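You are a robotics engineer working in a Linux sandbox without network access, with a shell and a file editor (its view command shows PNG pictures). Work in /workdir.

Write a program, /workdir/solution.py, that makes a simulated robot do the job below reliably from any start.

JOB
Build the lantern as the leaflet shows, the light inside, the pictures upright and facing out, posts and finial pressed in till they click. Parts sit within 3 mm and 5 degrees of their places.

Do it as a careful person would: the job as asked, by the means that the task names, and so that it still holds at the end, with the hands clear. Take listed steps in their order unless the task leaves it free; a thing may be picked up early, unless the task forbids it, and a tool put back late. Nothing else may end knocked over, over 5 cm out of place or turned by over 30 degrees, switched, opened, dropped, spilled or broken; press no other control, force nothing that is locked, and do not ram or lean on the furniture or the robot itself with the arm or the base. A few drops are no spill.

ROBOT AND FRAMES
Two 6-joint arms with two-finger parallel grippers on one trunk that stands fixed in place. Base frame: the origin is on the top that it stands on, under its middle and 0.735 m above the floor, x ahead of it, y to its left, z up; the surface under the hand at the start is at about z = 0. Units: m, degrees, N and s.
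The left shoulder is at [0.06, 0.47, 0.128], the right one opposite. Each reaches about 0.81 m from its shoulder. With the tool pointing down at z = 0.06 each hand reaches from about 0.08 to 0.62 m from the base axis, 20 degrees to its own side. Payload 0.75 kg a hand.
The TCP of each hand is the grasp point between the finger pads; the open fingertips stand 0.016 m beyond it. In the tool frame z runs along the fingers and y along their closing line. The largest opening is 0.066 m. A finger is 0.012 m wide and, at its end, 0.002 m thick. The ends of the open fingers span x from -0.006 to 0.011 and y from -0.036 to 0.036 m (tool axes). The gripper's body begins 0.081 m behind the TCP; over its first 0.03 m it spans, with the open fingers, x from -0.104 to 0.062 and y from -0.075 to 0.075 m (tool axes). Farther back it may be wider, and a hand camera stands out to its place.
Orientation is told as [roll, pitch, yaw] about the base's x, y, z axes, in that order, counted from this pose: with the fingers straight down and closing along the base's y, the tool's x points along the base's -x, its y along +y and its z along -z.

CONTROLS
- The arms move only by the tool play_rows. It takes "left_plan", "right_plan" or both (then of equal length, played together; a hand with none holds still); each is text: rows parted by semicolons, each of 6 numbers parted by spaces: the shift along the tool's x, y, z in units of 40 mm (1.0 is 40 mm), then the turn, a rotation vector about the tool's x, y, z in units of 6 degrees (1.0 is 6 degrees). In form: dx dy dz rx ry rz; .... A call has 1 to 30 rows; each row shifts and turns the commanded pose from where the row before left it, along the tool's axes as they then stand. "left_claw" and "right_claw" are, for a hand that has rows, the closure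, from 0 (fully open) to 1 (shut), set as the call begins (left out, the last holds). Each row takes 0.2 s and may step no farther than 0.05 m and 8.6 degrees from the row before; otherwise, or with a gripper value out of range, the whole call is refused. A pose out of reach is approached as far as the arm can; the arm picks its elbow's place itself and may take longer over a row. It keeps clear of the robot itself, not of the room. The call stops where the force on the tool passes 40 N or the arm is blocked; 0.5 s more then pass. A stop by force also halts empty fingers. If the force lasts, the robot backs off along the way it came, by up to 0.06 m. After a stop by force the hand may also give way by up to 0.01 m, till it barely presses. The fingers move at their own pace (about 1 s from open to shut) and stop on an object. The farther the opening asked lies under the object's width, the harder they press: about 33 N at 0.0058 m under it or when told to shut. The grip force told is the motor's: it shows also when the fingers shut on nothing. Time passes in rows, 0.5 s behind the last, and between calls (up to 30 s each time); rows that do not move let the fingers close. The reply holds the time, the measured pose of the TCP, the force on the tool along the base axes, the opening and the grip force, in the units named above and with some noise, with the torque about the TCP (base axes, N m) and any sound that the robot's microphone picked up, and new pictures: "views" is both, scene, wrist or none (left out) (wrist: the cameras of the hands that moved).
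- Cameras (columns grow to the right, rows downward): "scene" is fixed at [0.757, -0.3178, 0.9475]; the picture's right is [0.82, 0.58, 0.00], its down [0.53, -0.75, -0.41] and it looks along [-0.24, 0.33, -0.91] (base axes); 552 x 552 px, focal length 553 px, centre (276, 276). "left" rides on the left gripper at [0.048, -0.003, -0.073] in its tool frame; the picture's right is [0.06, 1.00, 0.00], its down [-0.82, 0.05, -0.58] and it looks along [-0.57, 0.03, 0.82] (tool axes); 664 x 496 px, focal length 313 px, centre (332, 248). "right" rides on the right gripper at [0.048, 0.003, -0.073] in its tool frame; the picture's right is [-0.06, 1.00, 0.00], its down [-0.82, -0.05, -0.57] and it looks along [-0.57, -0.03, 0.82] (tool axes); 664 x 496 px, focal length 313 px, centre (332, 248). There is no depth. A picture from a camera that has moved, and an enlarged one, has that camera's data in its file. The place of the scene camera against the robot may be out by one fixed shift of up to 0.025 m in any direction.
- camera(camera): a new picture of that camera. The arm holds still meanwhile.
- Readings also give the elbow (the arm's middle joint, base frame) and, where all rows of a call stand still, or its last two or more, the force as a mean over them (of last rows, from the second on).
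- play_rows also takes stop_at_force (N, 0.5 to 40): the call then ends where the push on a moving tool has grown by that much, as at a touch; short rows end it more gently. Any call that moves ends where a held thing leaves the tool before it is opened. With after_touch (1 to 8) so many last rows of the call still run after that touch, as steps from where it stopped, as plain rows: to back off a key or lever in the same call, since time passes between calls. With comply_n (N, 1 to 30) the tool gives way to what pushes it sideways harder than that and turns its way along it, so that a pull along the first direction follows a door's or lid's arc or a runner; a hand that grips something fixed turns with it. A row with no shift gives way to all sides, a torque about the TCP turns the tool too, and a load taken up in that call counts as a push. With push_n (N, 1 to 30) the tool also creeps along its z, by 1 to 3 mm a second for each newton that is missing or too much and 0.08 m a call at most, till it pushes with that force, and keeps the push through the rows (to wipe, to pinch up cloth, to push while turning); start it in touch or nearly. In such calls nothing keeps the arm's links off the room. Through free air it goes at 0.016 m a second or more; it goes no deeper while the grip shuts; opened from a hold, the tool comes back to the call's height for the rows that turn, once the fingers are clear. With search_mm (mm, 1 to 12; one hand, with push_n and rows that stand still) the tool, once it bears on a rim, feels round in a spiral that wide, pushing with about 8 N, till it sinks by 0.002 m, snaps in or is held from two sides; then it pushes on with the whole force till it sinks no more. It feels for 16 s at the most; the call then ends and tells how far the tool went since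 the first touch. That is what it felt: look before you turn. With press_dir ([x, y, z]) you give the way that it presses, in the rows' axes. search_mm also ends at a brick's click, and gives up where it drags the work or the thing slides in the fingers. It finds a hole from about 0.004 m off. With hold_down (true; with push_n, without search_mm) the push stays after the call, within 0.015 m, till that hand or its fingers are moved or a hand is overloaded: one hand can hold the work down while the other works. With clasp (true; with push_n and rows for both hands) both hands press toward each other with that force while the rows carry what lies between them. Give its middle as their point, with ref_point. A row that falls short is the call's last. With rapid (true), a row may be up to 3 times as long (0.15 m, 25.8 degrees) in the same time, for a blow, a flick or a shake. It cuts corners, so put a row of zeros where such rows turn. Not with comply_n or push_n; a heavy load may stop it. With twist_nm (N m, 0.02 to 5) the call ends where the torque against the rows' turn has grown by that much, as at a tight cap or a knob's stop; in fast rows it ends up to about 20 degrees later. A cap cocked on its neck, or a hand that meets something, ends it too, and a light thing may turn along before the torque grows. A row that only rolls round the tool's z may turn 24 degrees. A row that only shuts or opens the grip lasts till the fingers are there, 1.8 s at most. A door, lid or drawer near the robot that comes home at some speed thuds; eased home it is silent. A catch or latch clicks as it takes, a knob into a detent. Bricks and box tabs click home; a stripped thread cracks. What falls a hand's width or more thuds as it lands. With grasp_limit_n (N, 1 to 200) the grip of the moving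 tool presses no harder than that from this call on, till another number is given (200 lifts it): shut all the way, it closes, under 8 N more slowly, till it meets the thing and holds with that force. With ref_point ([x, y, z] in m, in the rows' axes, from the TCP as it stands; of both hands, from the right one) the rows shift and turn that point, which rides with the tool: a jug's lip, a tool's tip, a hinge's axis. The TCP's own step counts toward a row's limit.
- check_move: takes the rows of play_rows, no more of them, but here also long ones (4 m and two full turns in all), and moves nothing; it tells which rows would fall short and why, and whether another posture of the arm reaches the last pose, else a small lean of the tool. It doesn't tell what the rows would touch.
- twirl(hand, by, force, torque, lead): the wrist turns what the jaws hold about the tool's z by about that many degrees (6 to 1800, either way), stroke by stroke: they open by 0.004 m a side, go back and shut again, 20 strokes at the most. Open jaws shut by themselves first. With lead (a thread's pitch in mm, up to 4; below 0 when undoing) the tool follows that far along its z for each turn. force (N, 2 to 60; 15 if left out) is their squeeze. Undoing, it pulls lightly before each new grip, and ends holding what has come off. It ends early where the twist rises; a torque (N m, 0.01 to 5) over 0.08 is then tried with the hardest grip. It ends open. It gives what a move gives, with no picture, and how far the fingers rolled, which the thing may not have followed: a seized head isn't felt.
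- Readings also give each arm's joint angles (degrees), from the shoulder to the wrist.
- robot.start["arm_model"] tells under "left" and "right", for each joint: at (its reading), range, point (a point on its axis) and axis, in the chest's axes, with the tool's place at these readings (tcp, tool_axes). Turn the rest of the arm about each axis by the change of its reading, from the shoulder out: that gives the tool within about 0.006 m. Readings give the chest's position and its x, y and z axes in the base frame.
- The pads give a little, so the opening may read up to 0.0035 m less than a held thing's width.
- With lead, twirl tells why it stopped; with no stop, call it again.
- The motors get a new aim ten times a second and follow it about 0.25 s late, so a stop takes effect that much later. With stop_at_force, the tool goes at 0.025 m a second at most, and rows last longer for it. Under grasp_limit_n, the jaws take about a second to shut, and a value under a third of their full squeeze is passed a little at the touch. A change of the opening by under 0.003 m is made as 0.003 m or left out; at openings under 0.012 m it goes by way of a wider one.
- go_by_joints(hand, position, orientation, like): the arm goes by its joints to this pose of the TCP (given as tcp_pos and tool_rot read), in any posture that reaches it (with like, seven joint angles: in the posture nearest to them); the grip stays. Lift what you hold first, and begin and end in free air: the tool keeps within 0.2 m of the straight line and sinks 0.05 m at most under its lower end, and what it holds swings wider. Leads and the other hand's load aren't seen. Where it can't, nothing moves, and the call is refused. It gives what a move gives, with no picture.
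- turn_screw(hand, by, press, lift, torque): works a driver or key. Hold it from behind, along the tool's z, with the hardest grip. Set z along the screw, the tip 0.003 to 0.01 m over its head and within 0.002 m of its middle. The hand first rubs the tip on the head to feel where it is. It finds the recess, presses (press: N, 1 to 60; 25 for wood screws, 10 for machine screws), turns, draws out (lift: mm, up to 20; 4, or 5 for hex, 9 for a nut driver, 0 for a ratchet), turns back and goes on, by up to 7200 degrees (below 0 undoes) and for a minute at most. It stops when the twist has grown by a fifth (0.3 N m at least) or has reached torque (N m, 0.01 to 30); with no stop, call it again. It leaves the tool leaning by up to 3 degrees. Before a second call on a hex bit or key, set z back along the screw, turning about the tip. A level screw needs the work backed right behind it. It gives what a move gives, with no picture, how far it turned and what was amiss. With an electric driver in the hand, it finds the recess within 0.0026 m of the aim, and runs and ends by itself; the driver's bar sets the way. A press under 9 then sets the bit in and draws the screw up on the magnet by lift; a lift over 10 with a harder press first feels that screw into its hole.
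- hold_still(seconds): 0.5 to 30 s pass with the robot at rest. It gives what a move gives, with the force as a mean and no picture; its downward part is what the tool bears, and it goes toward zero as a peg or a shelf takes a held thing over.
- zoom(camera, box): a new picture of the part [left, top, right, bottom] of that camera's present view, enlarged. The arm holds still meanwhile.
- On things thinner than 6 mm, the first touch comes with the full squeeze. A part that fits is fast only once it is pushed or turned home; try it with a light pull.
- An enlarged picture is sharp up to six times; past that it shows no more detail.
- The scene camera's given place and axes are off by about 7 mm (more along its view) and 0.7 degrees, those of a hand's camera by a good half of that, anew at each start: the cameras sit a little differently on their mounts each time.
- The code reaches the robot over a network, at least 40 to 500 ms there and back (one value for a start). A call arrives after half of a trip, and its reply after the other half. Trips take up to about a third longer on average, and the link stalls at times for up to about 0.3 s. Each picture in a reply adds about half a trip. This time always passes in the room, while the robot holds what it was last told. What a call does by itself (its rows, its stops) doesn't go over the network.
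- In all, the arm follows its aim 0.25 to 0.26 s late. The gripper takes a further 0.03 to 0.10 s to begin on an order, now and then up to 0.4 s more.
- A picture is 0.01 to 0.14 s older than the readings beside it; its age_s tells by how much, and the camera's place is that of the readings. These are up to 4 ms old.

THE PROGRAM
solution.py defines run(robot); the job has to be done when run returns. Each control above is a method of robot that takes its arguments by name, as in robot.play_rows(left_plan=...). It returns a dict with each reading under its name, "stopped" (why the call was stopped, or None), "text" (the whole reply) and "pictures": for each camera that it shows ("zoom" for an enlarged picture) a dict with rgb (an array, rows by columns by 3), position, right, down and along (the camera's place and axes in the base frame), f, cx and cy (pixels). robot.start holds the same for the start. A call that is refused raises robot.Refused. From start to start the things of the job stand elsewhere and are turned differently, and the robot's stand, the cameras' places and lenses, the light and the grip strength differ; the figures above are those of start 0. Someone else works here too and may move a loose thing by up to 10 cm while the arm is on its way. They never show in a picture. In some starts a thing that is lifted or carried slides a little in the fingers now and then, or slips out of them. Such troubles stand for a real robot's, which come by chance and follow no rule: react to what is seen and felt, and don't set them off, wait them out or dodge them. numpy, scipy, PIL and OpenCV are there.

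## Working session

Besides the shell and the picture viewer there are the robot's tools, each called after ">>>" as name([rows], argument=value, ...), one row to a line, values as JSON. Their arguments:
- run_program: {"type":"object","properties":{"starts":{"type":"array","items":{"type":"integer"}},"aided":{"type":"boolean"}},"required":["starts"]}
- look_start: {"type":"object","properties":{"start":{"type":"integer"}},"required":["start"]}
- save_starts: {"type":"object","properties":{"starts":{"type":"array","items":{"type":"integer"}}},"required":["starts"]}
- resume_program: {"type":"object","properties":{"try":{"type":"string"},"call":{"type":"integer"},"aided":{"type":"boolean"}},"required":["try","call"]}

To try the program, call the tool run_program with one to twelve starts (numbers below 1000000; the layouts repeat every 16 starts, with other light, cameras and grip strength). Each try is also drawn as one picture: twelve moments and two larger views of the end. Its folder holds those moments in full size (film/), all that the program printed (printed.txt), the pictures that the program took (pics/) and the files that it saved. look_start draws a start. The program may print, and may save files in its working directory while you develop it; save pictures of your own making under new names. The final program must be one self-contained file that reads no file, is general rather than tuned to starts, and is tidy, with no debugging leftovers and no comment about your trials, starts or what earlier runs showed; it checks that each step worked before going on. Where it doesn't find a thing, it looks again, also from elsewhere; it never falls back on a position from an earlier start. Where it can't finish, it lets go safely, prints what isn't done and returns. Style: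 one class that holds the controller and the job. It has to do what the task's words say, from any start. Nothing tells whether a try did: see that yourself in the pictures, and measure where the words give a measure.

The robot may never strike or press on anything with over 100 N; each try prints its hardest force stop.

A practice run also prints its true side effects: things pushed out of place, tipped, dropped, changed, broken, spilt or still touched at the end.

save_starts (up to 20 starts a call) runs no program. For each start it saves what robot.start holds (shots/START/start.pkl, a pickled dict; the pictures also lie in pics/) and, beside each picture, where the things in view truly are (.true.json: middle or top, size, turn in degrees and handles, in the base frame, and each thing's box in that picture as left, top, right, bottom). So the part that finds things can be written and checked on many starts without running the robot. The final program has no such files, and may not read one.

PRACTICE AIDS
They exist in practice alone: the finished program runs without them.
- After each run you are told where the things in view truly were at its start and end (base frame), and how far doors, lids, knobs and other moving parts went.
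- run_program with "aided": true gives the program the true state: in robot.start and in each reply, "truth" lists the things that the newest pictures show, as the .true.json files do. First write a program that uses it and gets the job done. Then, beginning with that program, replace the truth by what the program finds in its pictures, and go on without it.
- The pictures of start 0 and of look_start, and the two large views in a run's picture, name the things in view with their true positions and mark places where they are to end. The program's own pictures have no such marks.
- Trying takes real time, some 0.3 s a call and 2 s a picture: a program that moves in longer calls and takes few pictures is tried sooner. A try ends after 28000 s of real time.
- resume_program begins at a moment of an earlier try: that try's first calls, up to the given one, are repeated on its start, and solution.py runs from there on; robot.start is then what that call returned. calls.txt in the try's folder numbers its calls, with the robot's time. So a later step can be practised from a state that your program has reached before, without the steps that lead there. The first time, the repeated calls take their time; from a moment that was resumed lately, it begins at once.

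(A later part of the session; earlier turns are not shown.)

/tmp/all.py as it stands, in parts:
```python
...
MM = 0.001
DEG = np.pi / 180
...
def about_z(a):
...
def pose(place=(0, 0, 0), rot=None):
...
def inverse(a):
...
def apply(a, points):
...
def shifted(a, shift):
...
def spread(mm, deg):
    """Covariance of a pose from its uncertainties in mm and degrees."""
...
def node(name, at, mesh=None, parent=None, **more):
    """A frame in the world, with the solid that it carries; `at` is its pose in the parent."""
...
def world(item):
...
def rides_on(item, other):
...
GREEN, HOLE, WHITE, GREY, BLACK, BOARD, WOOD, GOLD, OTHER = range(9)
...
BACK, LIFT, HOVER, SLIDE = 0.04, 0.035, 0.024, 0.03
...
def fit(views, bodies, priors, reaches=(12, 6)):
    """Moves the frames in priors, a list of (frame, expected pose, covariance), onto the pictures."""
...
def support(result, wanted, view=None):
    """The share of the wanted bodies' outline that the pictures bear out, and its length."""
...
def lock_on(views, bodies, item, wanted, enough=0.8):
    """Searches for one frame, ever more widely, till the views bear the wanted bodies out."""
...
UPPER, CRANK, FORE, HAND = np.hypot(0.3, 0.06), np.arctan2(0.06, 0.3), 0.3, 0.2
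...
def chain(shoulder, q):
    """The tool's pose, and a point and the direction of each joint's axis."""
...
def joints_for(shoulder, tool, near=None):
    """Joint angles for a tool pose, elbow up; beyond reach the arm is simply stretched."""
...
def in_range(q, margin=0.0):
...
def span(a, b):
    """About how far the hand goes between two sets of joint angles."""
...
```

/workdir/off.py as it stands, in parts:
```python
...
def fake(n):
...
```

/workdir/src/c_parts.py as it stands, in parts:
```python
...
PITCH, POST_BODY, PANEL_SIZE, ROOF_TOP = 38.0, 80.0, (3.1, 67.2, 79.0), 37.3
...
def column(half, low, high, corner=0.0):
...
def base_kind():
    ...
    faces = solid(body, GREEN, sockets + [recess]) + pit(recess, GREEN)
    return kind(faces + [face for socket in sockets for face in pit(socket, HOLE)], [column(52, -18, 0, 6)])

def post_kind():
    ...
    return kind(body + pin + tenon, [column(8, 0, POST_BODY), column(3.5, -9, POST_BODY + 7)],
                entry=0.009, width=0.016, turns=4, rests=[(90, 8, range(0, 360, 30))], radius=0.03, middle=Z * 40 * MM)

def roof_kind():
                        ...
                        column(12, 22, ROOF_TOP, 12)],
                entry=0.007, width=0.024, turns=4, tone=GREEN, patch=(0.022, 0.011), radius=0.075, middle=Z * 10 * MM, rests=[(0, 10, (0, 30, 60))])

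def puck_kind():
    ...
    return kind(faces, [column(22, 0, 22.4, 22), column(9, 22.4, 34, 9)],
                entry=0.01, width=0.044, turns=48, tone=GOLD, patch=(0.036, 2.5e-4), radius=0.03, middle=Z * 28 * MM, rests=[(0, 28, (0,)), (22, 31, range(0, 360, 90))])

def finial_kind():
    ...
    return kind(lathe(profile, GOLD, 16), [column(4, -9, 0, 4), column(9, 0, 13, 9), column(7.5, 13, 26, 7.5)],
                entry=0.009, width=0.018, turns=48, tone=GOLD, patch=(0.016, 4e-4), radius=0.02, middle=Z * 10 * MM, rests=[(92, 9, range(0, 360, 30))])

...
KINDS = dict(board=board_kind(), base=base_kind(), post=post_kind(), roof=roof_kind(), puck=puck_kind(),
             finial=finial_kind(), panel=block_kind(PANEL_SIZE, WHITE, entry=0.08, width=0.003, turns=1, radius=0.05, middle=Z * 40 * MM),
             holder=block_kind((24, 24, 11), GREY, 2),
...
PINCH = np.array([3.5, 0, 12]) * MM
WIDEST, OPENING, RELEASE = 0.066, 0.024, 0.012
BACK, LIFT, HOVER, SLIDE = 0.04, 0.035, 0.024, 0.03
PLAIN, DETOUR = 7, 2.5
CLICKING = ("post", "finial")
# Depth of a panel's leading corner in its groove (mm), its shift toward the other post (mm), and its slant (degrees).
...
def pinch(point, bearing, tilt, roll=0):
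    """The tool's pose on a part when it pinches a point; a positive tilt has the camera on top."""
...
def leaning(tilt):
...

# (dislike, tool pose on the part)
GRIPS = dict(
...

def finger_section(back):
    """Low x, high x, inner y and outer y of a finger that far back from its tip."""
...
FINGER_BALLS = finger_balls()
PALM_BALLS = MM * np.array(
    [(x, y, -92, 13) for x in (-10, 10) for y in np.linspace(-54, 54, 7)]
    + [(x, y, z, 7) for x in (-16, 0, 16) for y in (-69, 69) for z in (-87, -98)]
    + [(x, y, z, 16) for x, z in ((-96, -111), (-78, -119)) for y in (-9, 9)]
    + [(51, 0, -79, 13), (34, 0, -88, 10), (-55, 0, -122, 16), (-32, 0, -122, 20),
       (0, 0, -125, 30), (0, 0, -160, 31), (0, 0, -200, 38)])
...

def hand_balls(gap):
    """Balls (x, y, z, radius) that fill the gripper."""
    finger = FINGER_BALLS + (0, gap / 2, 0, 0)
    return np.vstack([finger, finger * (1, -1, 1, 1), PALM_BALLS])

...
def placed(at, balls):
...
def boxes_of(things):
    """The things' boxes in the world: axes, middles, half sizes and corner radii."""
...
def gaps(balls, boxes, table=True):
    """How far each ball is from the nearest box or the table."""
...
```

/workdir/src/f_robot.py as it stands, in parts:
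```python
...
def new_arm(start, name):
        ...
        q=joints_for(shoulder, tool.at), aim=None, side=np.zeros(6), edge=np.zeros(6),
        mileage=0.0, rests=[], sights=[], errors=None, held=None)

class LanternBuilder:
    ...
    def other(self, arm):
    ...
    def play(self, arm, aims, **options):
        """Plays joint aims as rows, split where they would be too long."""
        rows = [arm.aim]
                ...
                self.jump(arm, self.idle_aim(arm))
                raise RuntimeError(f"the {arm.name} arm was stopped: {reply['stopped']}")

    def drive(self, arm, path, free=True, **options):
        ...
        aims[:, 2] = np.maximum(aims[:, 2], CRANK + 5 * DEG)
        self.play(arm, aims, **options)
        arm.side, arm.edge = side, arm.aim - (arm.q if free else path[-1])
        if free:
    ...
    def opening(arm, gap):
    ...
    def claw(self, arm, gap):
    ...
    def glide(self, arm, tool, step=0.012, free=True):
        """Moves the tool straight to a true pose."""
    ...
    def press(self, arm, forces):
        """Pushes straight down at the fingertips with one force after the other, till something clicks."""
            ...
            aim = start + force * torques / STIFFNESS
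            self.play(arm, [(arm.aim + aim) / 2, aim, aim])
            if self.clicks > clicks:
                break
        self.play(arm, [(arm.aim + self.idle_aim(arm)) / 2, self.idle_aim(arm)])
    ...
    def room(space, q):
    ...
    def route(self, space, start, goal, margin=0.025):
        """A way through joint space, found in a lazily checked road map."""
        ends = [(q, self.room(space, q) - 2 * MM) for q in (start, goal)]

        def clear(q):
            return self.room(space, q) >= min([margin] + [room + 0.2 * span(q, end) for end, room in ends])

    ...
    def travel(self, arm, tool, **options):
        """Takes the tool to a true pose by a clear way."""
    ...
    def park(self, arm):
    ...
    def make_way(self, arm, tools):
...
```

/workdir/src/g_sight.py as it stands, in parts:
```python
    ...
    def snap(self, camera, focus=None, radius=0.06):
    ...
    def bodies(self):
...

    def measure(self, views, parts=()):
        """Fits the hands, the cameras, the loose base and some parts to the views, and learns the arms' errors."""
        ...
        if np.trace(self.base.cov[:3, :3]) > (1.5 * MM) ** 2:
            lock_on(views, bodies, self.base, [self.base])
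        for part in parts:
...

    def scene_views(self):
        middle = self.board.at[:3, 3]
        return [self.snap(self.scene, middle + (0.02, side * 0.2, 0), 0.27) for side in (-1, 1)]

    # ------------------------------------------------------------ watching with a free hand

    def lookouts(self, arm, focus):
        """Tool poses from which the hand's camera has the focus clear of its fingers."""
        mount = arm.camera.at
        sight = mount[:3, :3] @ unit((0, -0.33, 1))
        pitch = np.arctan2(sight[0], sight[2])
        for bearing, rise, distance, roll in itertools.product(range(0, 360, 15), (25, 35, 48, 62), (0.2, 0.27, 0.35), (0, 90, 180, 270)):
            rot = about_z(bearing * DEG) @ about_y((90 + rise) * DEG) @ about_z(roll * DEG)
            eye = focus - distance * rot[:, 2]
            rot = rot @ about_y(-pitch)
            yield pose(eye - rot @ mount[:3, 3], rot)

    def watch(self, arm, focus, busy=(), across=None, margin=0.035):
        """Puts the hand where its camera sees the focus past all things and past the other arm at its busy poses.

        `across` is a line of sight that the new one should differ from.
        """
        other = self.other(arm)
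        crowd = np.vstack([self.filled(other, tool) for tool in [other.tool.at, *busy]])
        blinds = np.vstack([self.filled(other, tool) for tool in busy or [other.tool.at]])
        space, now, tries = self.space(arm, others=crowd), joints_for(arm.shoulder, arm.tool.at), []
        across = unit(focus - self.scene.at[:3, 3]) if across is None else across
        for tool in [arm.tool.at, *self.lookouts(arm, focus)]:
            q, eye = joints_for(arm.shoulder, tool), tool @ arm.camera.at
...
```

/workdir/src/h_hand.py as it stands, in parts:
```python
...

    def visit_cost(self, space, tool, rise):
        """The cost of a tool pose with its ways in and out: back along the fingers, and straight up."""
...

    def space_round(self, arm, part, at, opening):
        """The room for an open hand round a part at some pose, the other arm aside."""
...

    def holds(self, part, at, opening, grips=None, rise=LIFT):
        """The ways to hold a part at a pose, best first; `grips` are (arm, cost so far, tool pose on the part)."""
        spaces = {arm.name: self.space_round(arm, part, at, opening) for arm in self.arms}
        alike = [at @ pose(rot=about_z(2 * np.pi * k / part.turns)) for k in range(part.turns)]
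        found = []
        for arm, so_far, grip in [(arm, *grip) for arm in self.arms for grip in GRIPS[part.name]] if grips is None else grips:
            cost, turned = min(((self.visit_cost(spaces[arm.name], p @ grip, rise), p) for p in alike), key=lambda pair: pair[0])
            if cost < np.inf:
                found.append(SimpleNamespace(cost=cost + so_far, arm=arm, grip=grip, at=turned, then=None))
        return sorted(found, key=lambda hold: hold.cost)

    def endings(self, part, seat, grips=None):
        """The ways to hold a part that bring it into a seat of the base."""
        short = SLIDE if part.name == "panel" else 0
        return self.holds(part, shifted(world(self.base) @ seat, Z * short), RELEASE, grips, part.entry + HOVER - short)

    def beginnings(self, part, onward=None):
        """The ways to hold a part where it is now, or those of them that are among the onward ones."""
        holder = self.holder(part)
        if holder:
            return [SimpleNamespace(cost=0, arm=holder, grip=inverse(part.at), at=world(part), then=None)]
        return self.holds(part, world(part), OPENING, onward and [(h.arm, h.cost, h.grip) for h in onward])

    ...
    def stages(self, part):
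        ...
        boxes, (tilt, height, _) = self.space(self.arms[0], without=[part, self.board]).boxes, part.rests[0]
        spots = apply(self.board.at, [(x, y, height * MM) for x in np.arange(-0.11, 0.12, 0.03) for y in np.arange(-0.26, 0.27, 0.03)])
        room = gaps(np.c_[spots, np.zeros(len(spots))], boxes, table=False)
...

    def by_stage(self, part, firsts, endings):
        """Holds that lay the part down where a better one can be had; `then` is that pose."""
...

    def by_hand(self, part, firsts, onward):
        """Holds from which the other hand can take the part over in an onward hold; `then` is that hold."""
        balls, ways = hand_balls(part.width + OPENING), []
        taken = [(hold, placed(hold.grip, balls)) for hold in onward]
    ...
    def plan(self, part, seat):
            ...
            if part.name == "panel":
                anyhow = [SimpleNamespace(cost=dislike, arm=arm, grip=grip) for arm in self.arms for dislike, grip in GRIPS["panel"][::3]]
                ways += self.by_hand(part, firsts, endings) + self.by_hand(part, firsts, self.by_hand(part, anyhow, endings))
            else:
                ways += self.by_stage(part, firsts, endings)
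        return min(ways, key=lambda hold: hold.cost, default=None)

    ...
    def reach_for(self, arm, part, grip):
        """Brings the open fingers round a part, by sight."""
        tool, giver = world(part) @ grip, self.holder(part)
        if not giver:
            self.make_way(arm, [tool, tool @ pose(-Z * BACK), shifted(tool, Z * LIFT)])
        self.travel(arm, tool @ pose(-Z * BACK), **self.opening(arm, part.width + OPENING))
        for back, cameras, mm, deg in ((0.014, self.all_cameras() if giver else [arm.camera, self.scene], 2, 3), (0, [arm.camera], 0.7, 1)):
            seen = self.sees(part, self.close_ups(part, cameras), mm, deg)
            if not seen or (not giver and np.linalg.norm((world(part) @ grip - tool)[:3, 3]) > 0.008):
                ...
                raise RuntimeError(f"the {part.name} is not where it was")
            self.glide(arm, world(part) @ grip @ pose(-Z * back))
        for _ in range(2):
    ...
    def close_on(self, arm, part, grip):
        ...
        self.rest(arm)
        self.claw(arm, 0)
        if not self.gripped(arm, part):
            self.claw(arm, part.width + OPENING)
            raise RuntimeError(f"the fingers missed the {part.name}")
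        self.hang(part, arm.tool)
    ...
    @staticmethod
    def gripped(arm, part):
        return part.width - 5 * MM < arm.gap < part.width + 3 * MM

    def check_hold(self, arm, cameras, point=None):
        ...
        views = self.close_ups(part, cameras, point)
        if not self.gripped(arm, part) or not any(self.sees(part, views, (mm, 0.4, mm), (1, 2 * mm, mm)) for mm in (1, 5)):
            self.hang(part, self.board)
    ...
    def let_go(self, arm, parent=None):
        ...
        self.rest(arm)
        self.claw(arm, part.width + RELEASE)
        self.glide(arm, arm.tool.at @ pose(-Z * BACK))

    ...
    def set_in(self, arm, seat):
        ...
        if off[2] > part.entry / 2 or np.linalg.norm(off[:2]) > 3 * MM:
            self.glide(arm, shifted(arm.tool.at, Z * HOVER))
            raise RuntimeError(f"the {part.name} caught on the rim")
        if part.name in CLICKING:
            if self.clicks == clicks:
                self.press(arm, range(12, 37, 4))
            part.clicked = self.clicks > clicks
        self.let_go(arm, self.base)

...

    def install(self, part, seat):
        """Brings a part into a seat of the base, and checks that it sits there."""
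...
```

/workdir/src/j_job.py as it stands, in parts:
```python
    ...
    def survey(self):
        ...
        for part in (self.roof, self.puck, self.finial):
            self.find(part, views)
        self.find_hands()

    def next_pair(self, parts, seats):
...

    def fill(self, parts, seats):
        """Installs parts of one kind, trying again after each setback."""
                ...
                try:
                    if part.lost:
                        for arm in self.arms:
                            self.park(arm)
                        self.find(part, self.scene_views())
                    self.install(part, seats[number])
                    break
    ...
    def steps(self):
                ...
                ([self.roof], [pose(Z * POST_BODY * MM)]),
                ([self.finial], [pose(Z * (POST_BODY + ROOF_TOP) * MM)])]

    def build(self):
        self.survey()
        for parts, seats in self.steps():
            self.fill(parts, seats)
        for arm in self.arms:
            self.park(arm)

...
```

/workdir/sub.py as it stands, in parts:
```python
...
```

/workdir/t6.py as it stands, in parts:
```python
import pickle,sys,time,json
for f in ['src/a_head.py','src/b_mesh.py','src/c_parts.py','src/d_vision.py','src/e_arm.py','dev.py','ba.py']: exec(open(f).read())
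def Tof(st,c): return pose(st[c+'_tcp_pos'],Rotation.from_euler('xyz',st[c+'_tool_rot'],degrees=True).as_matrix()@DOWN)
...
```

```bash
cd /workdir && cp -r src src_024 && python3 - <<'E'
from sub import *
c='src/c_parts.py'
sub(c,'entry=0.009, width=0.016, turns=4, rests=[(90, 8, range(0, 360, 30))], radius=0.03, middle=Z * 40 * MM)',
 'entry=0.009, girths=[(0, 16)], turns=4, tone=GREEN, patch=(0.02, 0.0016), radius=0.05,\n                middle=Z * 40 * MM, rests=[(90, 8, range(0, 360, 30))])')
sub(c,'entry=0.007, width=0.024,','entry=0.007, girths=[(0, 24)],')
sub(c,'entry=0.01, width=0.044,','entry=0.01, girths=[(23, 44), (25, 17)],')
sub(c,'entry=0.009, width=0.018,','entry=0.009, girths=[(0, 18)],')
sub(c,'entry=0.08, width=0.003,','entry=0.08, girths=[(0, 3)],')
sub(c,'WIDEST, OPENING, RELEASE = 0.066, 0.024, 0.012','WIDEST, OPENING, RELEASE = 0.066, 0.016, 0.012')
between(c,'# (dislike, tool pose on the part)','def finger_section','''def girth(part, grip):
    """How wide a part is where a grip pinches it."""
    return float(np.interp(apply(grip, PINCH)[2] / MM, *np.transpose(part.girths))) * MM


# (dislike, tool pose on the part)
GRIPS = dict(
    puck=[(leaning(tilt) + abs(roll) / 4, pinch((0, 0, 19), 0, tilt, roll))
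          for tilt in range(-65, 66, 5) for roll in (0, -12, 12)]
    + [(leaning(tilt) + 5, pinch((0, 0, 30), 0, tilt)) for tilt in range(-60, 61, 5)],
    post=[(leaning(tilt), pinch((0, 0, 66), 0, tilt)) for tilt in range(-120, 121, 10)],
    roof=[(leaning(tilt), pinch((0, 0, 31), bearing, tilt))
          for tilt in range(-50, 51, 10) for bearing in range(0, 90, 15)],
    finial=[(leaning(tilt) / 2, pinch((0, 0, 9), 0, tilt)) for tilt in range(-140, 141, 10)]
    + [(leaning(tilt) / 2 + abs(roll) / 6, pinch((0, 0, 5), 0, tilt, roll))
       for tilt in range(-150, 151, 10) for roll in (-30, -15, 15, 30)],
    panel=[((slant / 70) ** 2 + abs(y) / 60 + 0.3 * (side * (square + slant) < 0), pinch((0, y, z), 90 * side, side * (square + slant)))
           for y, z, square in ((0, 69, 0), (20, 69, 15), (-20, 69, -15), (24, 42, 90), (-24, 42, -90), (0, 10, 180))
           for slant in range(-75, 76, 15) for side in (1, -1)])


''')
h='src/h_hand.py'
between(h,'    def space_round','    def endings','''    def holds(self, part, at, opening, grips=None, rise=LIFT):
        """The ways to hold a part at a pose, best first; `grips` are (arm, cost so far, tool pose on the part)."""
        alike = [at @ pose(rot=about_z(2 * np.pi * k / part.turns)) for k in range(part.turns)]
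        spaces, found = {}, []
        for arm, so_far, grip in self.grips(part) if grips is None else grips:
            width = round(girth(part, grip), 3)
            if (arm.name, width) not in spaces:
                space = spaces[arm.name, width] = self.space(arm, [part], width + opening, held=False, others=[])
                space.balls = np.vstack([space.balls, *(tips[:15] for tips in finger_pair(width))])
            cost, turned = min(((self.visit_cost(spaces[arm.name, width], p @ grip, rise), p) for p in alike),
                               key=lambda pair: pair[0])
            if cost < np.inf:
                found.append(SimpleNamespace(cost=cost + so_far, arm=arm, grip=grip, at=turned, then=None))
        return sorted(found, key=lambda hold: hold.cost)

    def grips(self, part):
        """The grips of both hands in which nothing but the fingertips comes near the part."""
        boxes = boxes_of([node(part.name, np.eye(4), boxes=part.boxes)])
        return [(arm, dislike, grip) for dislike, grip in GRIPS[part.name] for arm in self.arms
                if gaps(placed(grip, hand_balls(girth(part, grip) + OPENING)), boxes, table=False).min() > 0.5 * MM]

''')
sub(c,'''    finger = FINGER_BALLS + (0, gap / 2, 0, 0)
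    return np.vstack([finger, finger * (1, -1, 1, 1), PALM_BALLS])''','''    return np.vstack([*finger_pair(gap), PALM_BALLS])''')
sub(c,'def hand_balls(gap):','''def finger_pair(gap):
    finger = FINGER_BALLS + (0, gap / 2, 0, 0)
    return finger, finger * (1, -1, 1, 1)


def hand_balls(gap):''')
between(h,'    def by_stage','    def by_hand','''    def by_stage(self, part, firsts, stages):
        """Holds that lay the part down at one of the stages, (pose, cost from there on); `then` is that pose."""
        ways = []
        for stage, onward in stages:
            for laid in self.holds(part, stage, RELEASE, [(h.arm, h.cost, h.grip) for h in firsts[:6]])[:1]:
                first = next(h for h in firsts if h.grip is laid.grip and h.arm is laid.arm)
                ways.append(SimpleNamespace(**{**vars(first), "cost": laid.cost + onward + DETOUR, "then": laid.at}))
        return ways

    def rated(self, part, stages, endings):
        """The best few stages, each with the cost of bringing the part on from there."""
        grips = [(h.arm, h.cost, h.grip) for h in endings[:10]]
        rated = [(stage, hold.cost) for stage in stages for hold in self.holds(part, stage, OPENING, grips)[:1]]
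        return sorted(rated, key=lambda pair: pair[1])[:24]

''')
sub(h,'hand_balls(part.width + OPENING), []','hand_balls(PANEL_SIZE[0] * MM + OPENING), []')
sub(h,'''for arm in self.arms for dislike, grip in GRIPS["panel"][::3]]''','''for arm, dislike, grip in self.grips(part)[::3]]''')
sub(h,'''            else:
                ways += self.by_stage(part, firsts, endings)''','''            elif firsts:
                ways += self.by_stage(part, firsts, self.rated(part, self.stages(part), endings))''')
sub(h,'self.opening(arm, part.width + OPENING))','self.opening(arm, girth(part, grip) + OPENING))')
sub(h,'''        self.claw(arm, 0)
        if not self.gripped(arm, part):
            self.claw(arm, part.width + OPENING)''','''        self.claw(arm, 0)
        arm.width = girth(part, grip)
        if not self.gripped(arm):
            self.claw(arm, arm.width + OPENING)''')
sub(h,'''    def gripped(arm, part):
        return part.width - 5 * MM < arm.gap < part.width + 3 * MM''','''    def gripped(arm):
        return arm.width - 5 * MM < arm.gap < arm.width + 3 * MM''')
sub(h,'''        if not self.gripped(arm, part) or not any(self.sees(part, views, (mm, 0.4, mm), (1, 2 * mm, mm)) for mm in (1, 5)):''',
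'''        if not self.gripped(arm) or not any(self.sees(part, views, *slide) for slide in SLIDES):''')
sub(c,'CLICKING = ','''# How far a part may have slid (mm) and turned (degrees) in the fingers, in the order tried.
SLIDES = [((1, 0.4, 1), (1, 2, 1)), ((5, 0.4, 5), (1, 10, 5)), ((5, 1, 5), (12, 20, 12))]
CLICKING = ''')
sub(h,'self.claw(arm, part.width + RELEASE)','self.claw(arm, arm.width + RELEASE)')
sub(h,'''            self.glide(arm, shifted(arm.tool.at, Z * HOVER))
            raise RuntimeError(f"the {part.name} caught''','''            self.glide(arm, shifted(arm.tool.at, Z * HOVER))
            raise RuntimeError(f"the {part.name} caught''')
f='src/f_robot.py'
sub(f,'errors=None, held=None)','errors=None, held=None, width=0.0)')
sub(f,'''"""Plays joint aims as rows, split where they would be too long."""''','''"""Plays joint aims as rows, split where they would be too long; tells why they were stopped, if they were."""''')
sub(f,'''                raise RuntimeError(f"the {arm.name} arm was stopped: {reply['stopped']}")
''','''                return reply["stopped"]
        return None
''')
sub(f,'''        self.play(arm, aims, **options)
''','''        stopped = self.play(arm, aims, **options)
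        if stopped:
            raise RuntimeError(f"the {arm.name} arm was {stopped}")
''')
sub(f,'''            self.play(arm, [(arm.aim + aim) / 2, aim, aim])
            if self.clicks > clicks:
                break''','''            if self.play(arm, [(arm.aim + aim) / 2, aim, aim]) or self.clicks > clicks:
                break''')
sub(f,'''            return self.room(space, q) >= min([margin] + [room + 0.2 * span(q, end) for end, room in ends])''',
'''            return room_at(q) >= min([margin] + [room + 0.2 * span(q, end) for end, room in ends])''')
sub(f,'''        ends = [(q, self.room(space, q) - 2 * MM) for q in (start, goal)]

''','''        def room_at(q):
            hand = placed(chain(space.arm.shoulder, q)[0], space.balls)
            return min(self.room(space, q), (hand[:, 2] - hand[:, 3]).min() - HEADROOM)

        ends = [(q, room_at(q) - 2 * MM) for q in (start, goal)]

''')
sub(c,'PLAIN, DETOUR = 7, 2.5','HEADROOM = 0.04\nPLAIN, DETOUR = 7, 2.5')
j='src/j_job.py'
sub(j,'    def fill(self','''    def clear_ahead(self, part, seat):
        """Moves a part to a better place now if the lantern would later be in the way of taking it."""
        stages, kept = self.stages(part), [(other, other.parent, other.at) for other in self.things]
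        for parts, seats in itertools.takewhile(lambda step: step[0][0] is not part, self.steps()):
            for earlier, its_seat in zip(parts, seats):
                earlier.parent, earlier.at = self.base, its_seat
        later = self.plan(part, seat)
        stages = [] if later and later.cost < 2 * PLAIN else self.rated(part, stages, self.endings(part, seat))
        for other, other.parent, other.at in kept:
            pass
        hold = min(self.by_stage(part, self.beginnings(part), stages), key=lambda h: h.cost, default=None) if stages else None
        log('ahead', later and round(later.cost, 1), hold and round(hold.cost, 1))
        if hold and not (later and later.cost < hold.cost + 2):
            self.take(hold.arm, part, inverse(world(part)) @ hold.at @ hold.grip)
            for hold in sorted(self.by_stage(part, self.beginnings(part), stages), key=lambda h: h.cost)[:1]:
                self.lay_down(hold.arm, hold.then)

    def fill(self''')
sub(j,'''        for parts, seats in self.steps():
            self.fill(parts, seats)''','''        for parts, seats in self.steps():
            if parts[0].name in ("post", "roof") and not self.finial.lost:
                self.clear_ahead(self.finial, self.steps()[-1][1][0])
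            self.fill(parts, seats)''')
E
cat > t11.py <<'E'
exec(open('t8.py').read().split("if __name__")[0])
def log(*a): print('     ',*a,end='')
for n in map(int,sys.argv[1:]):
    self=fake(n); st=self.steps(); t=time.time()
    h=self.plan(self.puck,st[0][1][0]); print(n,'puck',desc(h),h and round(h.cost,1),'%.0fs'%(time.time()-t),end='')
    self.puck.parent,self.puck.at=self.base,st[0][1][0]
    def take(*a): raise RuntimeError
    self.take=take; t=time.time()
    try: self.clear_ahead(self.finial,st[-1][1][0])
    except RuntimeError: print(' MOVE',end='')
    print(' %.0fs'%(time.time()-t),end='')
    for parts,seats in st[1:]:
        if len(parts)==1: t=time.time(); h=self.plan(parts[0],seats[0]); print(' |',parts[0].name,desc(h),h and round(h.cost,1),'%.0fs'%(time.time()-t),end='')
        for p,s in zip(parts,seats): p.parent,p.at=self.base,s
    print()
E
(python3 t11.py 0 1 2 3 4 5 6 7 > /tmp/a & python3 t11.py 8 9 10 11 12 13 14 15 > /tmp/b; wait); cat /tmp/a /tmp/b
```

```text
0 puck r+30@0,19^ 1.8 4s      ahead 4.4 None 2s | roof r+17@0,31^ 0.2 1s | finial l+70@0,9^ 4.4 2s
1 puck NONE None 5s      ahead 9.1 None 9s | roof r+5@0,31^ 0.1 1s | finial r+100@0,9^>stage[ 445. -371.] 9.1 8s
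2 puck r-60@0,19v 6.3 4s      ahead 3.5 None 2s | roof r+17@0,31^ 0.2 1s | finial l+50@0,9^ 3.5 2s
3 puck r+35@0,19^ 1.9 5s      ahead 3.4 None 2s | roof r+17@0,31^ 0.2 1s | finial l+50@0,9^ 3.4 2s
4 puck r+40@0,19^ 3.6 4s      ahead 12.2 None 8s | roof r+16@0,31^ 0.4 1s | finial r+120@0,9^>stage[ 355. -271.] 12.2 8s
5 puck r+0@0,19v 0.7 10s      ahead 4.0 None 3s | roof r+5@0,31^ 0.1 1s | finial l+70@0,9^ 4.0 3s
6 puck r+30@0,19^ 1.6 7s      ahead 3.5 None 2s | roof r+23@0,31^ 0.7 1s | finial l+70@0,9^ 3.5 2s
7 puck r+40@0,19^ 2.0 5s      ahead 3.7 None 2s | roof r+17@0,31^ 0.2 1s | finial l+70@0,9^ 3.7 2s
8 puck r+10@0,19^ 1.0 9s      ahead 12.8 None 8s | roof r+17@0,31^ 0.2 1s | finial r-130@0,9v>stage[ 445. -321.] 12.8 8s
9 puck r+10@0,19^ 1.0 7s      ahead None None 12s | roof r+17@0,31^ 0.2 1s | finial NONE None 6s
10 puck r+10@0,19^ 1.0 8s      ahead None 13.1 MOVE 9s | roof r+17@0,31^ 0.2 1s | finial NONE None 3s
11 puck l-25@0,19v 8.1 8s      ahead 3.1 None 2s | roof r+16@0,31^ 0.4 1s | finial l+40@0,9^ 3.1 2s
12 puck l+35@0,19^ 2.1 6s      ahead 13.5 None 7s | roof r+17@0,31^ 0.2 1s | finial l-130@0,9v>stage[ 355. -141.] 13.5 7s
13 puck r+30@0,19^ 1.7 5s      ahead 8.5 None 7s | roof r+17@0,31^ 0.2 1s | finial l-90@0,9v 8.5 7s
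14 puck l+35@0,19^ 2.1 5s      ahead None 14.4 MOVE 13s | roof r+17@0,31^ 0.2 1s | finial NONE None 7s
15 puck r-65@0,19v>stage[ 360. -330.] 8.0 9s      ahead 6.6 None 2s | roof r+17@0,31^ 0.2 1s | finial l-90@0,9v 6.6 2s
```

```bash
cd /workdir && cat > t12.py <<'E'
exec(open('t8.py').read().split("if __name__")[0])
def why(self,part):
    at=world(part); res=[]
    for arm,d,grip in self.grips(part):
        w=girth(part,grip); sp=self.space(arm,[part],w+OPENING,held=False,others=[])
        for k in range(part.turns):
            T=at@pose(rot=about_z(2*np.pi*k/part.turns))@grip; rr=[];ww=[];ok=True
            for P in (T,shifted(T,Z*LIFT),T@pose(-Z*BACK)):
                ww.append(np.linalg.norm(P[:3,3]-HAND*P[:3,2]-arm.shoulder))
                if ww[-1]>.61 or P[2,2]>0: ok=False;break
                q=joints_for(arm.shoulder,P); ok&=in_range(q); rr.append(self.room(sp,q))
            if ok: res.append((min(min(rr)/MM-1.5,(.603-max(ww))/MM),arm.name[0],desc(SimpleNamespace(grip=grip,arm=arm)),round(np.degrees(np.arcsin(grip[2,1]))),(np.array(rr)/MM).round(1),(np.array(ww)/MM).round(),T[:3,2].round(2)))
    for r in sorted(res,key=lambda r:-r[0])[:4]: print('  ',r)
s=fake(1); print(len(s.grips(s.puck)),[desc(SimpleNamespace(grip=g,arm=a)) for a,d,g in s.grips(s.puck) if d>=5][::2]); why(s,s.puck)
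for n in (9,14):
    s=fake(n)
    for parts,seats in s.steps()[:-1]:
        for p,t in zip(parts,seats): p.parent,p.at=s.base,t
    print(n,len(s.beginnings(s.finial))); why(s,s.finial)
E
python3 t12.py
```

```text
212 ['l-65@0,19v', 'l-65@0,19v', 'l-61@0,19v', 'l-61@0,19v', 'l-56@0,19v', 'l-56@0,19v', 'l-51@0,19v', 'l-51@0,19v', 'l-60@0,30v', 'l-55@0,30v', 'l-50@0,30v', 'l-45@0,30v', 'l-40@0,30v', 'l-35@0,30v', 'l-30@0,30v', 'l-25@0,30v', 'l-20@0,30v', 'l-15@0,30v', 'l-10@0,30v', 'l-5@0,30v', 'l+0@0,30v', 'l+5@0,30^', 'l+10@0,30^', 'l+15@0,30^', 'l+20@0,30^', 'l+25@0,30^', 'l+30@0,30^', 'l+35@0,30^', 'l+40@0,30^', 'l+45@0,30^', 'l+50@0,30^', 'l+55@0,30^', 'l+60@0,30^']
   (np.float64(-5.77429465890885), 'l', 'l-45@0,30v', 0, array([-4.3, -3.9, -4.2]), array([582., 587., 558.]), array([ 0.56, -0.43, -0.71]))
   (np.float64(-6.297496688798053), 'l', 'l-45@0,30v', 0, array([-3.7, 13. , -4.8]), array([590., 594., 567.]), array([ 0.43, -0.56, -0.71]))
   (np.float64(-8.731403515389779), 'l', 'l-41@0,19v', -12, array([-4.5, -5.7, -7.2]), array([593., 597., 571.]), array([ 0.48, -0.46, -0.75]))
   (np.float64(-8.890365369732278), 'l', 'l-50@0,30v', 0, array([-5.7, -7.4, -3.3]), array([569., 572., 541.]), array([ 0.61, -0.47, -0.64]))
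9 3
   (np.float64(1.3995246835292727), 'l', 'l-126@0,5v', -30, array([ 2.9, 30.9, 23.1]), array([584., 588., 569.]), array([ 0.26, -0.59, -0.77]))
   (np.float64(1.2359628655644386), 'l', 'l-136@0,5v', -30, array([ 2.7, 31. , 17.8]), array([564., 566., 544.]), array([ 0.31, -0.7 , -0.64]))
   (np.float64(1.2359486923170824), 'l', 'l+126@0,5^', 30, array([ 2.7, 31. , 23.2]), array([580., 583., 565.]), array([ 0.26, -0.59, -0.77]))
   (np.float64(-0.3338431574157241), 'l', 'l+117@0,5^', 30, array([ 1.2, 29.7, 23.5]), array([581., 585., 566.]), array([ 0.31, -0.47, -0.83]))
14 8
   (np.float64(1.0892094521207256), 'l', 'l+126@0,5^', -30, array([ 2.6, 34.2, 40.4]), array([540., 546., 553.]), array([-0.23, -0.23, -0.95]))
   (np.float64(1.0850268547680844), 'l', 'l-126@0,5v', 30, array([ 2.6, 34.2, 40.4]), array([533., 540., 546.]), array([-0.23, -0.23, -0.95]))
   (np.float64(0.9999986118896542), 'l', 'l+109@0,5^', 15, array([ 2.5, 37.5, 40.3]), array([483., 491., 487.]), array([ 0.02, -0.33, -0.94]))
   (np.float64(0.9925455515179387), 'l', 'l-109@0,5v', -15, array([ 2.5, 37.5, 40.3]), array([478., 485., 481.]), array([ 0.02, -0.33, -0.94]))
```

```bash
cd /workdir && cat > t10.py <<'E'
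exec(open('off.py').read())
s=fake(1); part=s.puck; at=world(part); arm=s.arms[0]
for name,zp,gap,rolls in (('body',19,.056,(-8,-12,-16)),('body',23,.056,(0,-4,-8)),('body',25,.056,(0,-4)),('flame',30,.029,(0,-5))):
    sp=s.space(arm,without=[part],gap=gap,held=False,others=[]); res=[]
    for b in range(300,335,2):
      for tilt in range(-56,-30,2):
        for roll in rolls:
          T=pose(at[:3,3])@pinch((0,0,zp),b,tilt,roll); rr=[];ww=[]
          for P in (T,shifted(T,Z*.012),shifted(T,Z*LIFT),T@pose(-Z*.02),T@pose(-Z*.04),shifted(T,Z*.02)@pose(-Z*.02)):
            ww.append(np.linalg.norm(P[:3,3]-HAND*P[:3,2]-arm.shoulder)); rr.append(s.room(sp,joints_for(arm.shoulder,P))/MM)
          if max(ww)>.6025: continue
          res.append((min(rr[:3]),max(ww)*1000,b,tilt,roll,*rr))
    res.sort(reverse=True); print(name,zp,gap,arm.name); print(np.array(res[:3]).round(1))
E
python3 t10.py
```

```text
body 19 0.056 left
[[  5.  601.2 318.  -42.  -16.    5.    8.3   7.2   1.   -6.9   0. ]
 [  4.7 598.9 320.  -42.  -16.    5.1   5.8   4.7  -1.9 -10.2  -2.9]
 [  3.6 599.5 318.  -42.  -12.    3.6   6.7   5.5  -1.3  -9.9  -2.3]]
body 23 0.056 left
[[  3.9 600.2 316.  -42.   -8.    3.9   7.2   6.6  -1.1 -10.   -1.5]
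 [  3.4 602.  314.  -42.   -8.    3.4   9.4   9.1   0.5  -6.8   1.3]
 [  2.3 598.5 318.  -42.   -8.    2.3   4.8   4.2  -3.9 -13.2  -4.1]]
body 25 0.056 left
[[  2.6 601.4 312.  -42.   -4.    2.6   7.9  10.2  -1.1  -6.8   2.3]
 [  2.1 597.3 318.  -42.   -4.    2.1   3.    3.2  -6.4 -14.1  -5.1]
 [  2.  599.9 314.  -42.   -4.    2.    7.8   7.8  -0.9 -10.1  -0.3]]
flame 30 0.029 left
[[  6.3 601.2 314.  -42.   -5.    6.3   8.   10.   -0.5  -7.    2.8]
 [  5.6 599.8 316.  -42.   -5.    6.1   5.6   7.8  -3.3  -8.7   0.6]
 [  3.3 596.8 312.  -44.   -5.    3.3   9.7  10.1   1.2  -7.7   2.1]]
```

```bash
cd /workdir && python3 - <<'E'
from sub import *
import re
c='src/c_parts.py'; h='src/h_hand.py'; f='src/f_robot.py'
sub(c,'girths=[(0, 16)]','width=0.016'); sub(c,'girths=[(0, 24)]','width=0.024'); sub(c,'girths=[(23, 44), (25, 17)]','width=0.044'); sub(c,'girths=[(0, 18)]','width=0.018'); sub(c,'girths=[(0, 3)]','width=0.003')
between(c,'def girth(','# (dislike','')
sub(c,'''    + [(leaning(tilt) + 5, pinch((0, 0, 30), 0, tilt)) for tilt in range(-60, 61, 5)],''',
'''    + [(leaning(tilt) + 7, pinch((0, 0, 23), bearing, tilt, roll))
       for tilt in range(-60, 61, 2) if abs(tilt) > 30 for bearing in (0, 2.5, 5) for roll in (-9, 9)],''')
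between(h,'    def visit_cost','    def endings','''    def leaving(self, space, tool):
        """The cost and the shift by which the open hand comes and goes: along the fingers, or else straight up."""
        for extra, shift in ((0, -tool[:3, 2] * BACK), (1, Z * BACK)):
            cost = extra + 0.2 * sum(self.cost(space, shifted(tool, shift * share)) for share in (0.5, 1))
            if cost < np.inf:
                return cost, shift
        return np.inf, -tool[:3, 2] * BACK

    def visit_cost(self, space, tool, rise):
        """The cost of a tool pose with its ways in and out, empty and laden."""
        total = self.cost(space, tool)
        if total < np.inf:
            total += 0.7 * self.cost(space, shifted(tool, Z * rise))
        return total + self.leaving(space, tool)[0] if total < np.inf else total

    def space_round(self, arm, part, opening):
        """The room for a hand that opens or shuts round a part, the other arm aside."""
        space = self.space(arm, [part], part.width + opening, held=False, others=[])
        space.balls = np.vstack([space.balls, *(finger[:15] for finger in finger_pair(part.width))])
        return space

    def grips(self, part):
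        """The grips of both hands in which nothing but the fingertips comes near the part."""
        boxes, balls = boxes_of([node(part.name, np.eye(4), boxes=part.boxes)]), hand_balls(part.width + OPENING)
        return [(arm, dislike, grip) for dislike, grip in GRIPS[part.name] for arm in self.arms
                if gaps(placed(grip, balls), boxes, table=False).min() > 0.5 * MM]

    def holds(self, part, at, opening, grips=None, rise=LIFT):
        """The ways to hold a part at a pose, best first; `grips` are (arm, cost so far, tool pose on the part)."""
        spaces = {arm.name: self.space_round(arm, part, opening) for arm in self.arms}
        alike = [at @ pose(rot=about_z(2 * np.pi * k / part.turns)) for k in range(part.turns)]
        found = []
        for arm, so_far, grip in sorted(self.grips(part) if grips is None else grips, key=lambda g: g[1]):
            if any(so_far > hold.cost + 4 for hold in found):
                break
            cost, turned = min(((self.visit_cost(spaces[arm.name], p @ grip, rise), p) for p in alike),
                               key=lambda pair: pair[0])
            if cost < np.inf:
                found.append(SimpleNamespace(cost=cost + so_far, arm=arm, grip=grip, at=turned, then=None))
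        return sorted(found, key=lambda hold: hold.cost)

''')
s=open(h).read()
s=s.replace('girth(part, grip) + OPENING','part.width + OPENING').replace('        arm.width = girth(part, grip)\n','').replace('arm.width','part.width').replace('self.gripped(arm)','self.gripped(arm, part)').replace('def gripped(arm)','def gripped(arm, part)').replace('PANEL_SIZE[0] * MM + OPENING','part.width + OPENING')
open(h,'w').write(s)
sub(f,', held=None, width=0.0)',', held=None)')
sub(h,'[(x, y, height * MM) for x in','[(x, y, (height + 2) * MM) for x in')
sub(h,'''        tool, giver = world(part) @ grip, self.holder(part)
        if not giver:
            self.make_way(arm, [tool, tool @ pose(-Z * BACK), shifted(tool, Z * LIFT)])
        self.travel(arm, tool @ pose(-Z * BACK), **self.opening(arm, part.width + OPENING))
        for back, cameras, mm, deg in ((0.014, self''','''        tool, giver = world(part) @ grip, self.holder(part)
        away = self.leaving(self.space_round(arm, part, OPENING), tool)[1]
        if not giver:
            self.make_way(arm, [tool, shifted(tool, away), shifted(tool, Z * LIFT)])
        self.travel(arm, shifted(tool, away), **self.opening(arm, part.width + OPENING))
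        for share, cameras, mm, deg in ((0.35, self''')
sub(h,'self.glide(arm, world(part) @ grip @ pose(-Z * back))','self.glide(arm, shifted(world(part) @ grip, away * share))')
sub(h,'''        self.glide(arm, arm.tool.at @ pose(-Z * BACK))''','''        self.glide(arm, shifted(arm.tool.at, self.leaving(self.space_round(arm, part, RELEASE), arm.tool.at)[1]))''')
E
(python3 t11.py 0 1 2 3 4 5 6 7 > /tmp/a & python3 t11.py 8 9 10 11 12 13 14 15 > /tmp/b; wait); cat /tmp/a /tmp/b
```

```text
0 puck r+30@0,19^ 1.8 2s      ahead 4.4 None 2s | roof r+17@0,31^ 0.2 1s | finial l+70@0,9^ 4.4 2s
1 puck l-43@0,23v>stage[ 360. -110.] 19.7 7s      ahead 7.9 None 8s | roof r+5@0,31^ 0.1 1s | finial r+100@0,9^>stage[ 445. -371.] 7.9 8s
2 puck r-60@0,19v 6.3 2s      ahead 3.5 None 2s | roof r+17@0,31^ 0.2 1s | finial l+50@0,9^ 3.5 2s
3 puck r+35@0,19^ 1.9 2s      ahead 3.4 None 2s | roof r+17@0,31^ 0.2 1s | finial l+50@0,9^ 3.4 2s
4 puck r+40@0,19^ 3.6 2s      ahead 10.9 None 7s | roof r+16@0,31^ 0.4 1s | finial r+120@0,9^>stage[ 355. -271.] 10.9 7s
5 puck r+0@0,19v 0.7 4s      ahead 4.0 None 2s | roof r+5@0,31^ 0.1 1s | finial l+70@0,9^ 4.0 2s
6 puck r+30@0,19^ 1.6 3s      ahead 3.5 None 2s | roof r+23@0,31^ 0.7 0s | finial l+70@0,9^ 3.5 2s
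7 puck r+40@0,19^ 2.0 2s      ahead 3.7 None 2s | roof r+17@0,31^ 0.2 1s | finial l+70@0,9^ 3.7 2s
8 puck r+10@0,19^ 1.0 4s      ahead 11.4 None 8s | roof r+17@0,31^ 0.2 1s | finial r-130@0,9v>stage[ 355. -321.] 11.4 8s
9 puck r+10@0,19^ 1.0 4s      ahead 19.2 None 10s | roof r+17@0,31^ 0.2 1s | finial l-136@0,5v>stage[ 360. -140.] 19.2 5s
10 puck r+10@0,19^ 1.0 4s      ahead None 11.7 MOVE 7s | roof r+17@0,31^ 0.2 1s | finial NONE None 2s
11 puck l-25@0,19v 8.1 6s      ahead 3.1 None 2s | roof r+16@0,31^ 0.4 1s | finial l+40@0,9^ 3.1 2s
12 puck l+35@0,19^ 2.1 3s      ahead 12.2 None 5s | roof r+17@0,31^ 0.2 1s | finial l-130@0,9v>stage[ 355. -141.] 12.2 5s
13 puck r+30@0,19^ 1.7 2s      ahead 8.5 None 5s | roof r+17@0,31^ 0.2 1s | finial l-90@0,9v 8.5 5s
14 puck l+35@0,19^ 2.1 3s      ahead 14.9 13.1 11s | roof r+17@0,31^ 0.2 1s | finial l+119@0,5^>stage[ 360. -140.] 14.9 6s
15 puck r-65@0,19v>stage[ 360. -330.] 8.0 6s      ahead 6.6 None 2s | roof r+17@0,31^ 0.2 1s | finial l-90@0,9v 6.6 2s
```

```bash
cd /workdir && python3 - <<'E'
from sub import *
c='src/c_parts.py'; h='src/h_hand.py'; f='src/f_robot.py'; g='src/g_sight.py'; j='src/j_job.py'
sub(g,'lock_on(views, bodies, self.base, [self.base])','lock_on(views, bodies, self.base, self.family(self.base))')
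sub(g,'    def measure(self','''    def family(self, part):
        """A part with all that stands on it."""
        return [other for other in self.things if rides_on(other, part)]

    def measure(self''')
between(g,'    def scene_views','    # ------------------------------------------------------------ watching','''    def scene_views(self):
        middle = self.board.at[:3, 3]
        return [self.snap(self.scene, middle + (0.02, side * 0.2, 0), 0.27) for side in (-1, 1)]

    def search_views(self):
        """Ever more views of the table: as it is, with the arms out of the way, then from the hands."""
        yield from self.scene_views()
        for arm in self.arms:
            self.park(arm)
        yield from self.scene_views()
        for out, ahead in itertools.product((0.26, 0.08), (0.1, -0.1)):
            for arm in self.arms:
                self.watch(arm, apply(self.board.at, (ahead, np.sign(arm.shoulder[1]) * out, 0)))
                yield self.snap(arm.camera)

    def review(self):
        """Checks that the loose things still lie where the model has them, and looks for those that do not."""
        for part in (self.base, self.roof, self.puck, self.finial):
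            if not (part.seated or part.lost or self.holder(part)):
                view, expected = self.snap(self.scene, apply(world(part), part.middle), part.radius + 0.03), part.at
                share, length = support(fit([view], self.bodies(), [(part, expected, spread(1, 1))]), self.family(part))
                part.at, part.lost = expected, length > 15 and share < 0.45
                log('review', part.name, '%.2f/%d' % (share, length))
        for part in (self.roof, self.puck, self.finial, *self.posts):
            if part.lost:
                self.find(part, self.search_views())

''')
sub(c,'[column(52, -18, 0, 6)])','[column(52, -18, 0, 6)],\n                radius=0.09, middle=Z * 20 * MM)')
sub(j,'''                    if part.lost:
                        for arm in self.arms:
                            self.park(arm)
                        self.find(part, self.scene_views())
''','''                    self.review()
                    if part.lost:
                        raise RuntimeError(f"the {part.name} is not to be found")
''')
sub(j,'''            self.find(part, views)
        self.find_hands()''','''            self.find(part, views)
        self.find_hands()
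        self.review()''')
between(h,'    def install','@@@@','') if False else None
s=open(h).read(); i=s.index('    def install')
s=s[:i]+'''    def inspect(self, part, seat):
        """Looks at a part that was let go in its seat, and tells how far it is from it."""
        self.base.cov = self.base.cov + spread((2, 2, 0), (0, 0, 2))
        part.at = seat
        seen = self.sees(part, self.close_ups(part, self.all_cameras()), (0.7, 0.7, 2), 1.5)
        off = self.off_seat(part, seat)
        log('   SEATED', seen, p6(off))
        part.lost = not seen
        if not seen or np.linalg.norm(off[:3] * (1, 1, 0.5)) > 2.5 * MM or np.linalg.norm(off[3:5]) > 4 * DEG:
            raise RuntimeError(f"the {part.name} does not sit in its place")
        return off

    def press_home(self, part, seat):
        """Grips a post or the finial anew where it stands, and presses it harder."""
        for hold in self.holds(part, world(part), OPENING)[:1]:
            grip = inverse(world(part)) @ hold.at @ hold.grip
            self.reach_for(hold.arm, part, grip)
            self.close_on(hold.arm, part, grip)
            self.press(hold.arm, (10, 20, 28, 34, 48))
            self.let_go(hold.arm, self.base)
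        return self.inspect(part, seat)

    def install(self, part, seat):
        """Brings a part into a seat of the base, and checks that it sits there."""
        arm, seat = self.fetch(part, seat)
        self.carry(arm, seat)
        clicks = self.clicks
        (self.slide_in if part.name == "panel" else self.set_in)(arm, seat)
        off = self.inspect(part, seat)
        for _ in range(3):
            if part.name in CLICKING and self.clicks == clicks:
                off = self.press_home(part, seat)
        if part.name in CLICKING and self.clicks == clicks and off[2] > 0.5 * MM:
            raise RuntimeError(f"the {part.name} has not clicked")
        part.at, part.seated = seat, True
'''
open(h,'w').write(s)
sub(h,'''        if part.name in CLICKING:
            if self.clicks == clicks:
                self.press(arm, range(12, 37, 4))
            part.clicked = self.clicks > clicks
''','''        if part.name in CLICKING and self.clicks == clicks:
            self.press(arm, range(12, 37, 4))
''')
sub(j,'pose(Z * (POST_BODY + ROOF_TOP) * MM)','pose(Z * (POST_BODY + ROOF_TOP + 0.7) * MM)')
sub('zexp.py',"enter'","enter press_home'")
E
./build.sh dev
```

```text
1908 solution.py
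```

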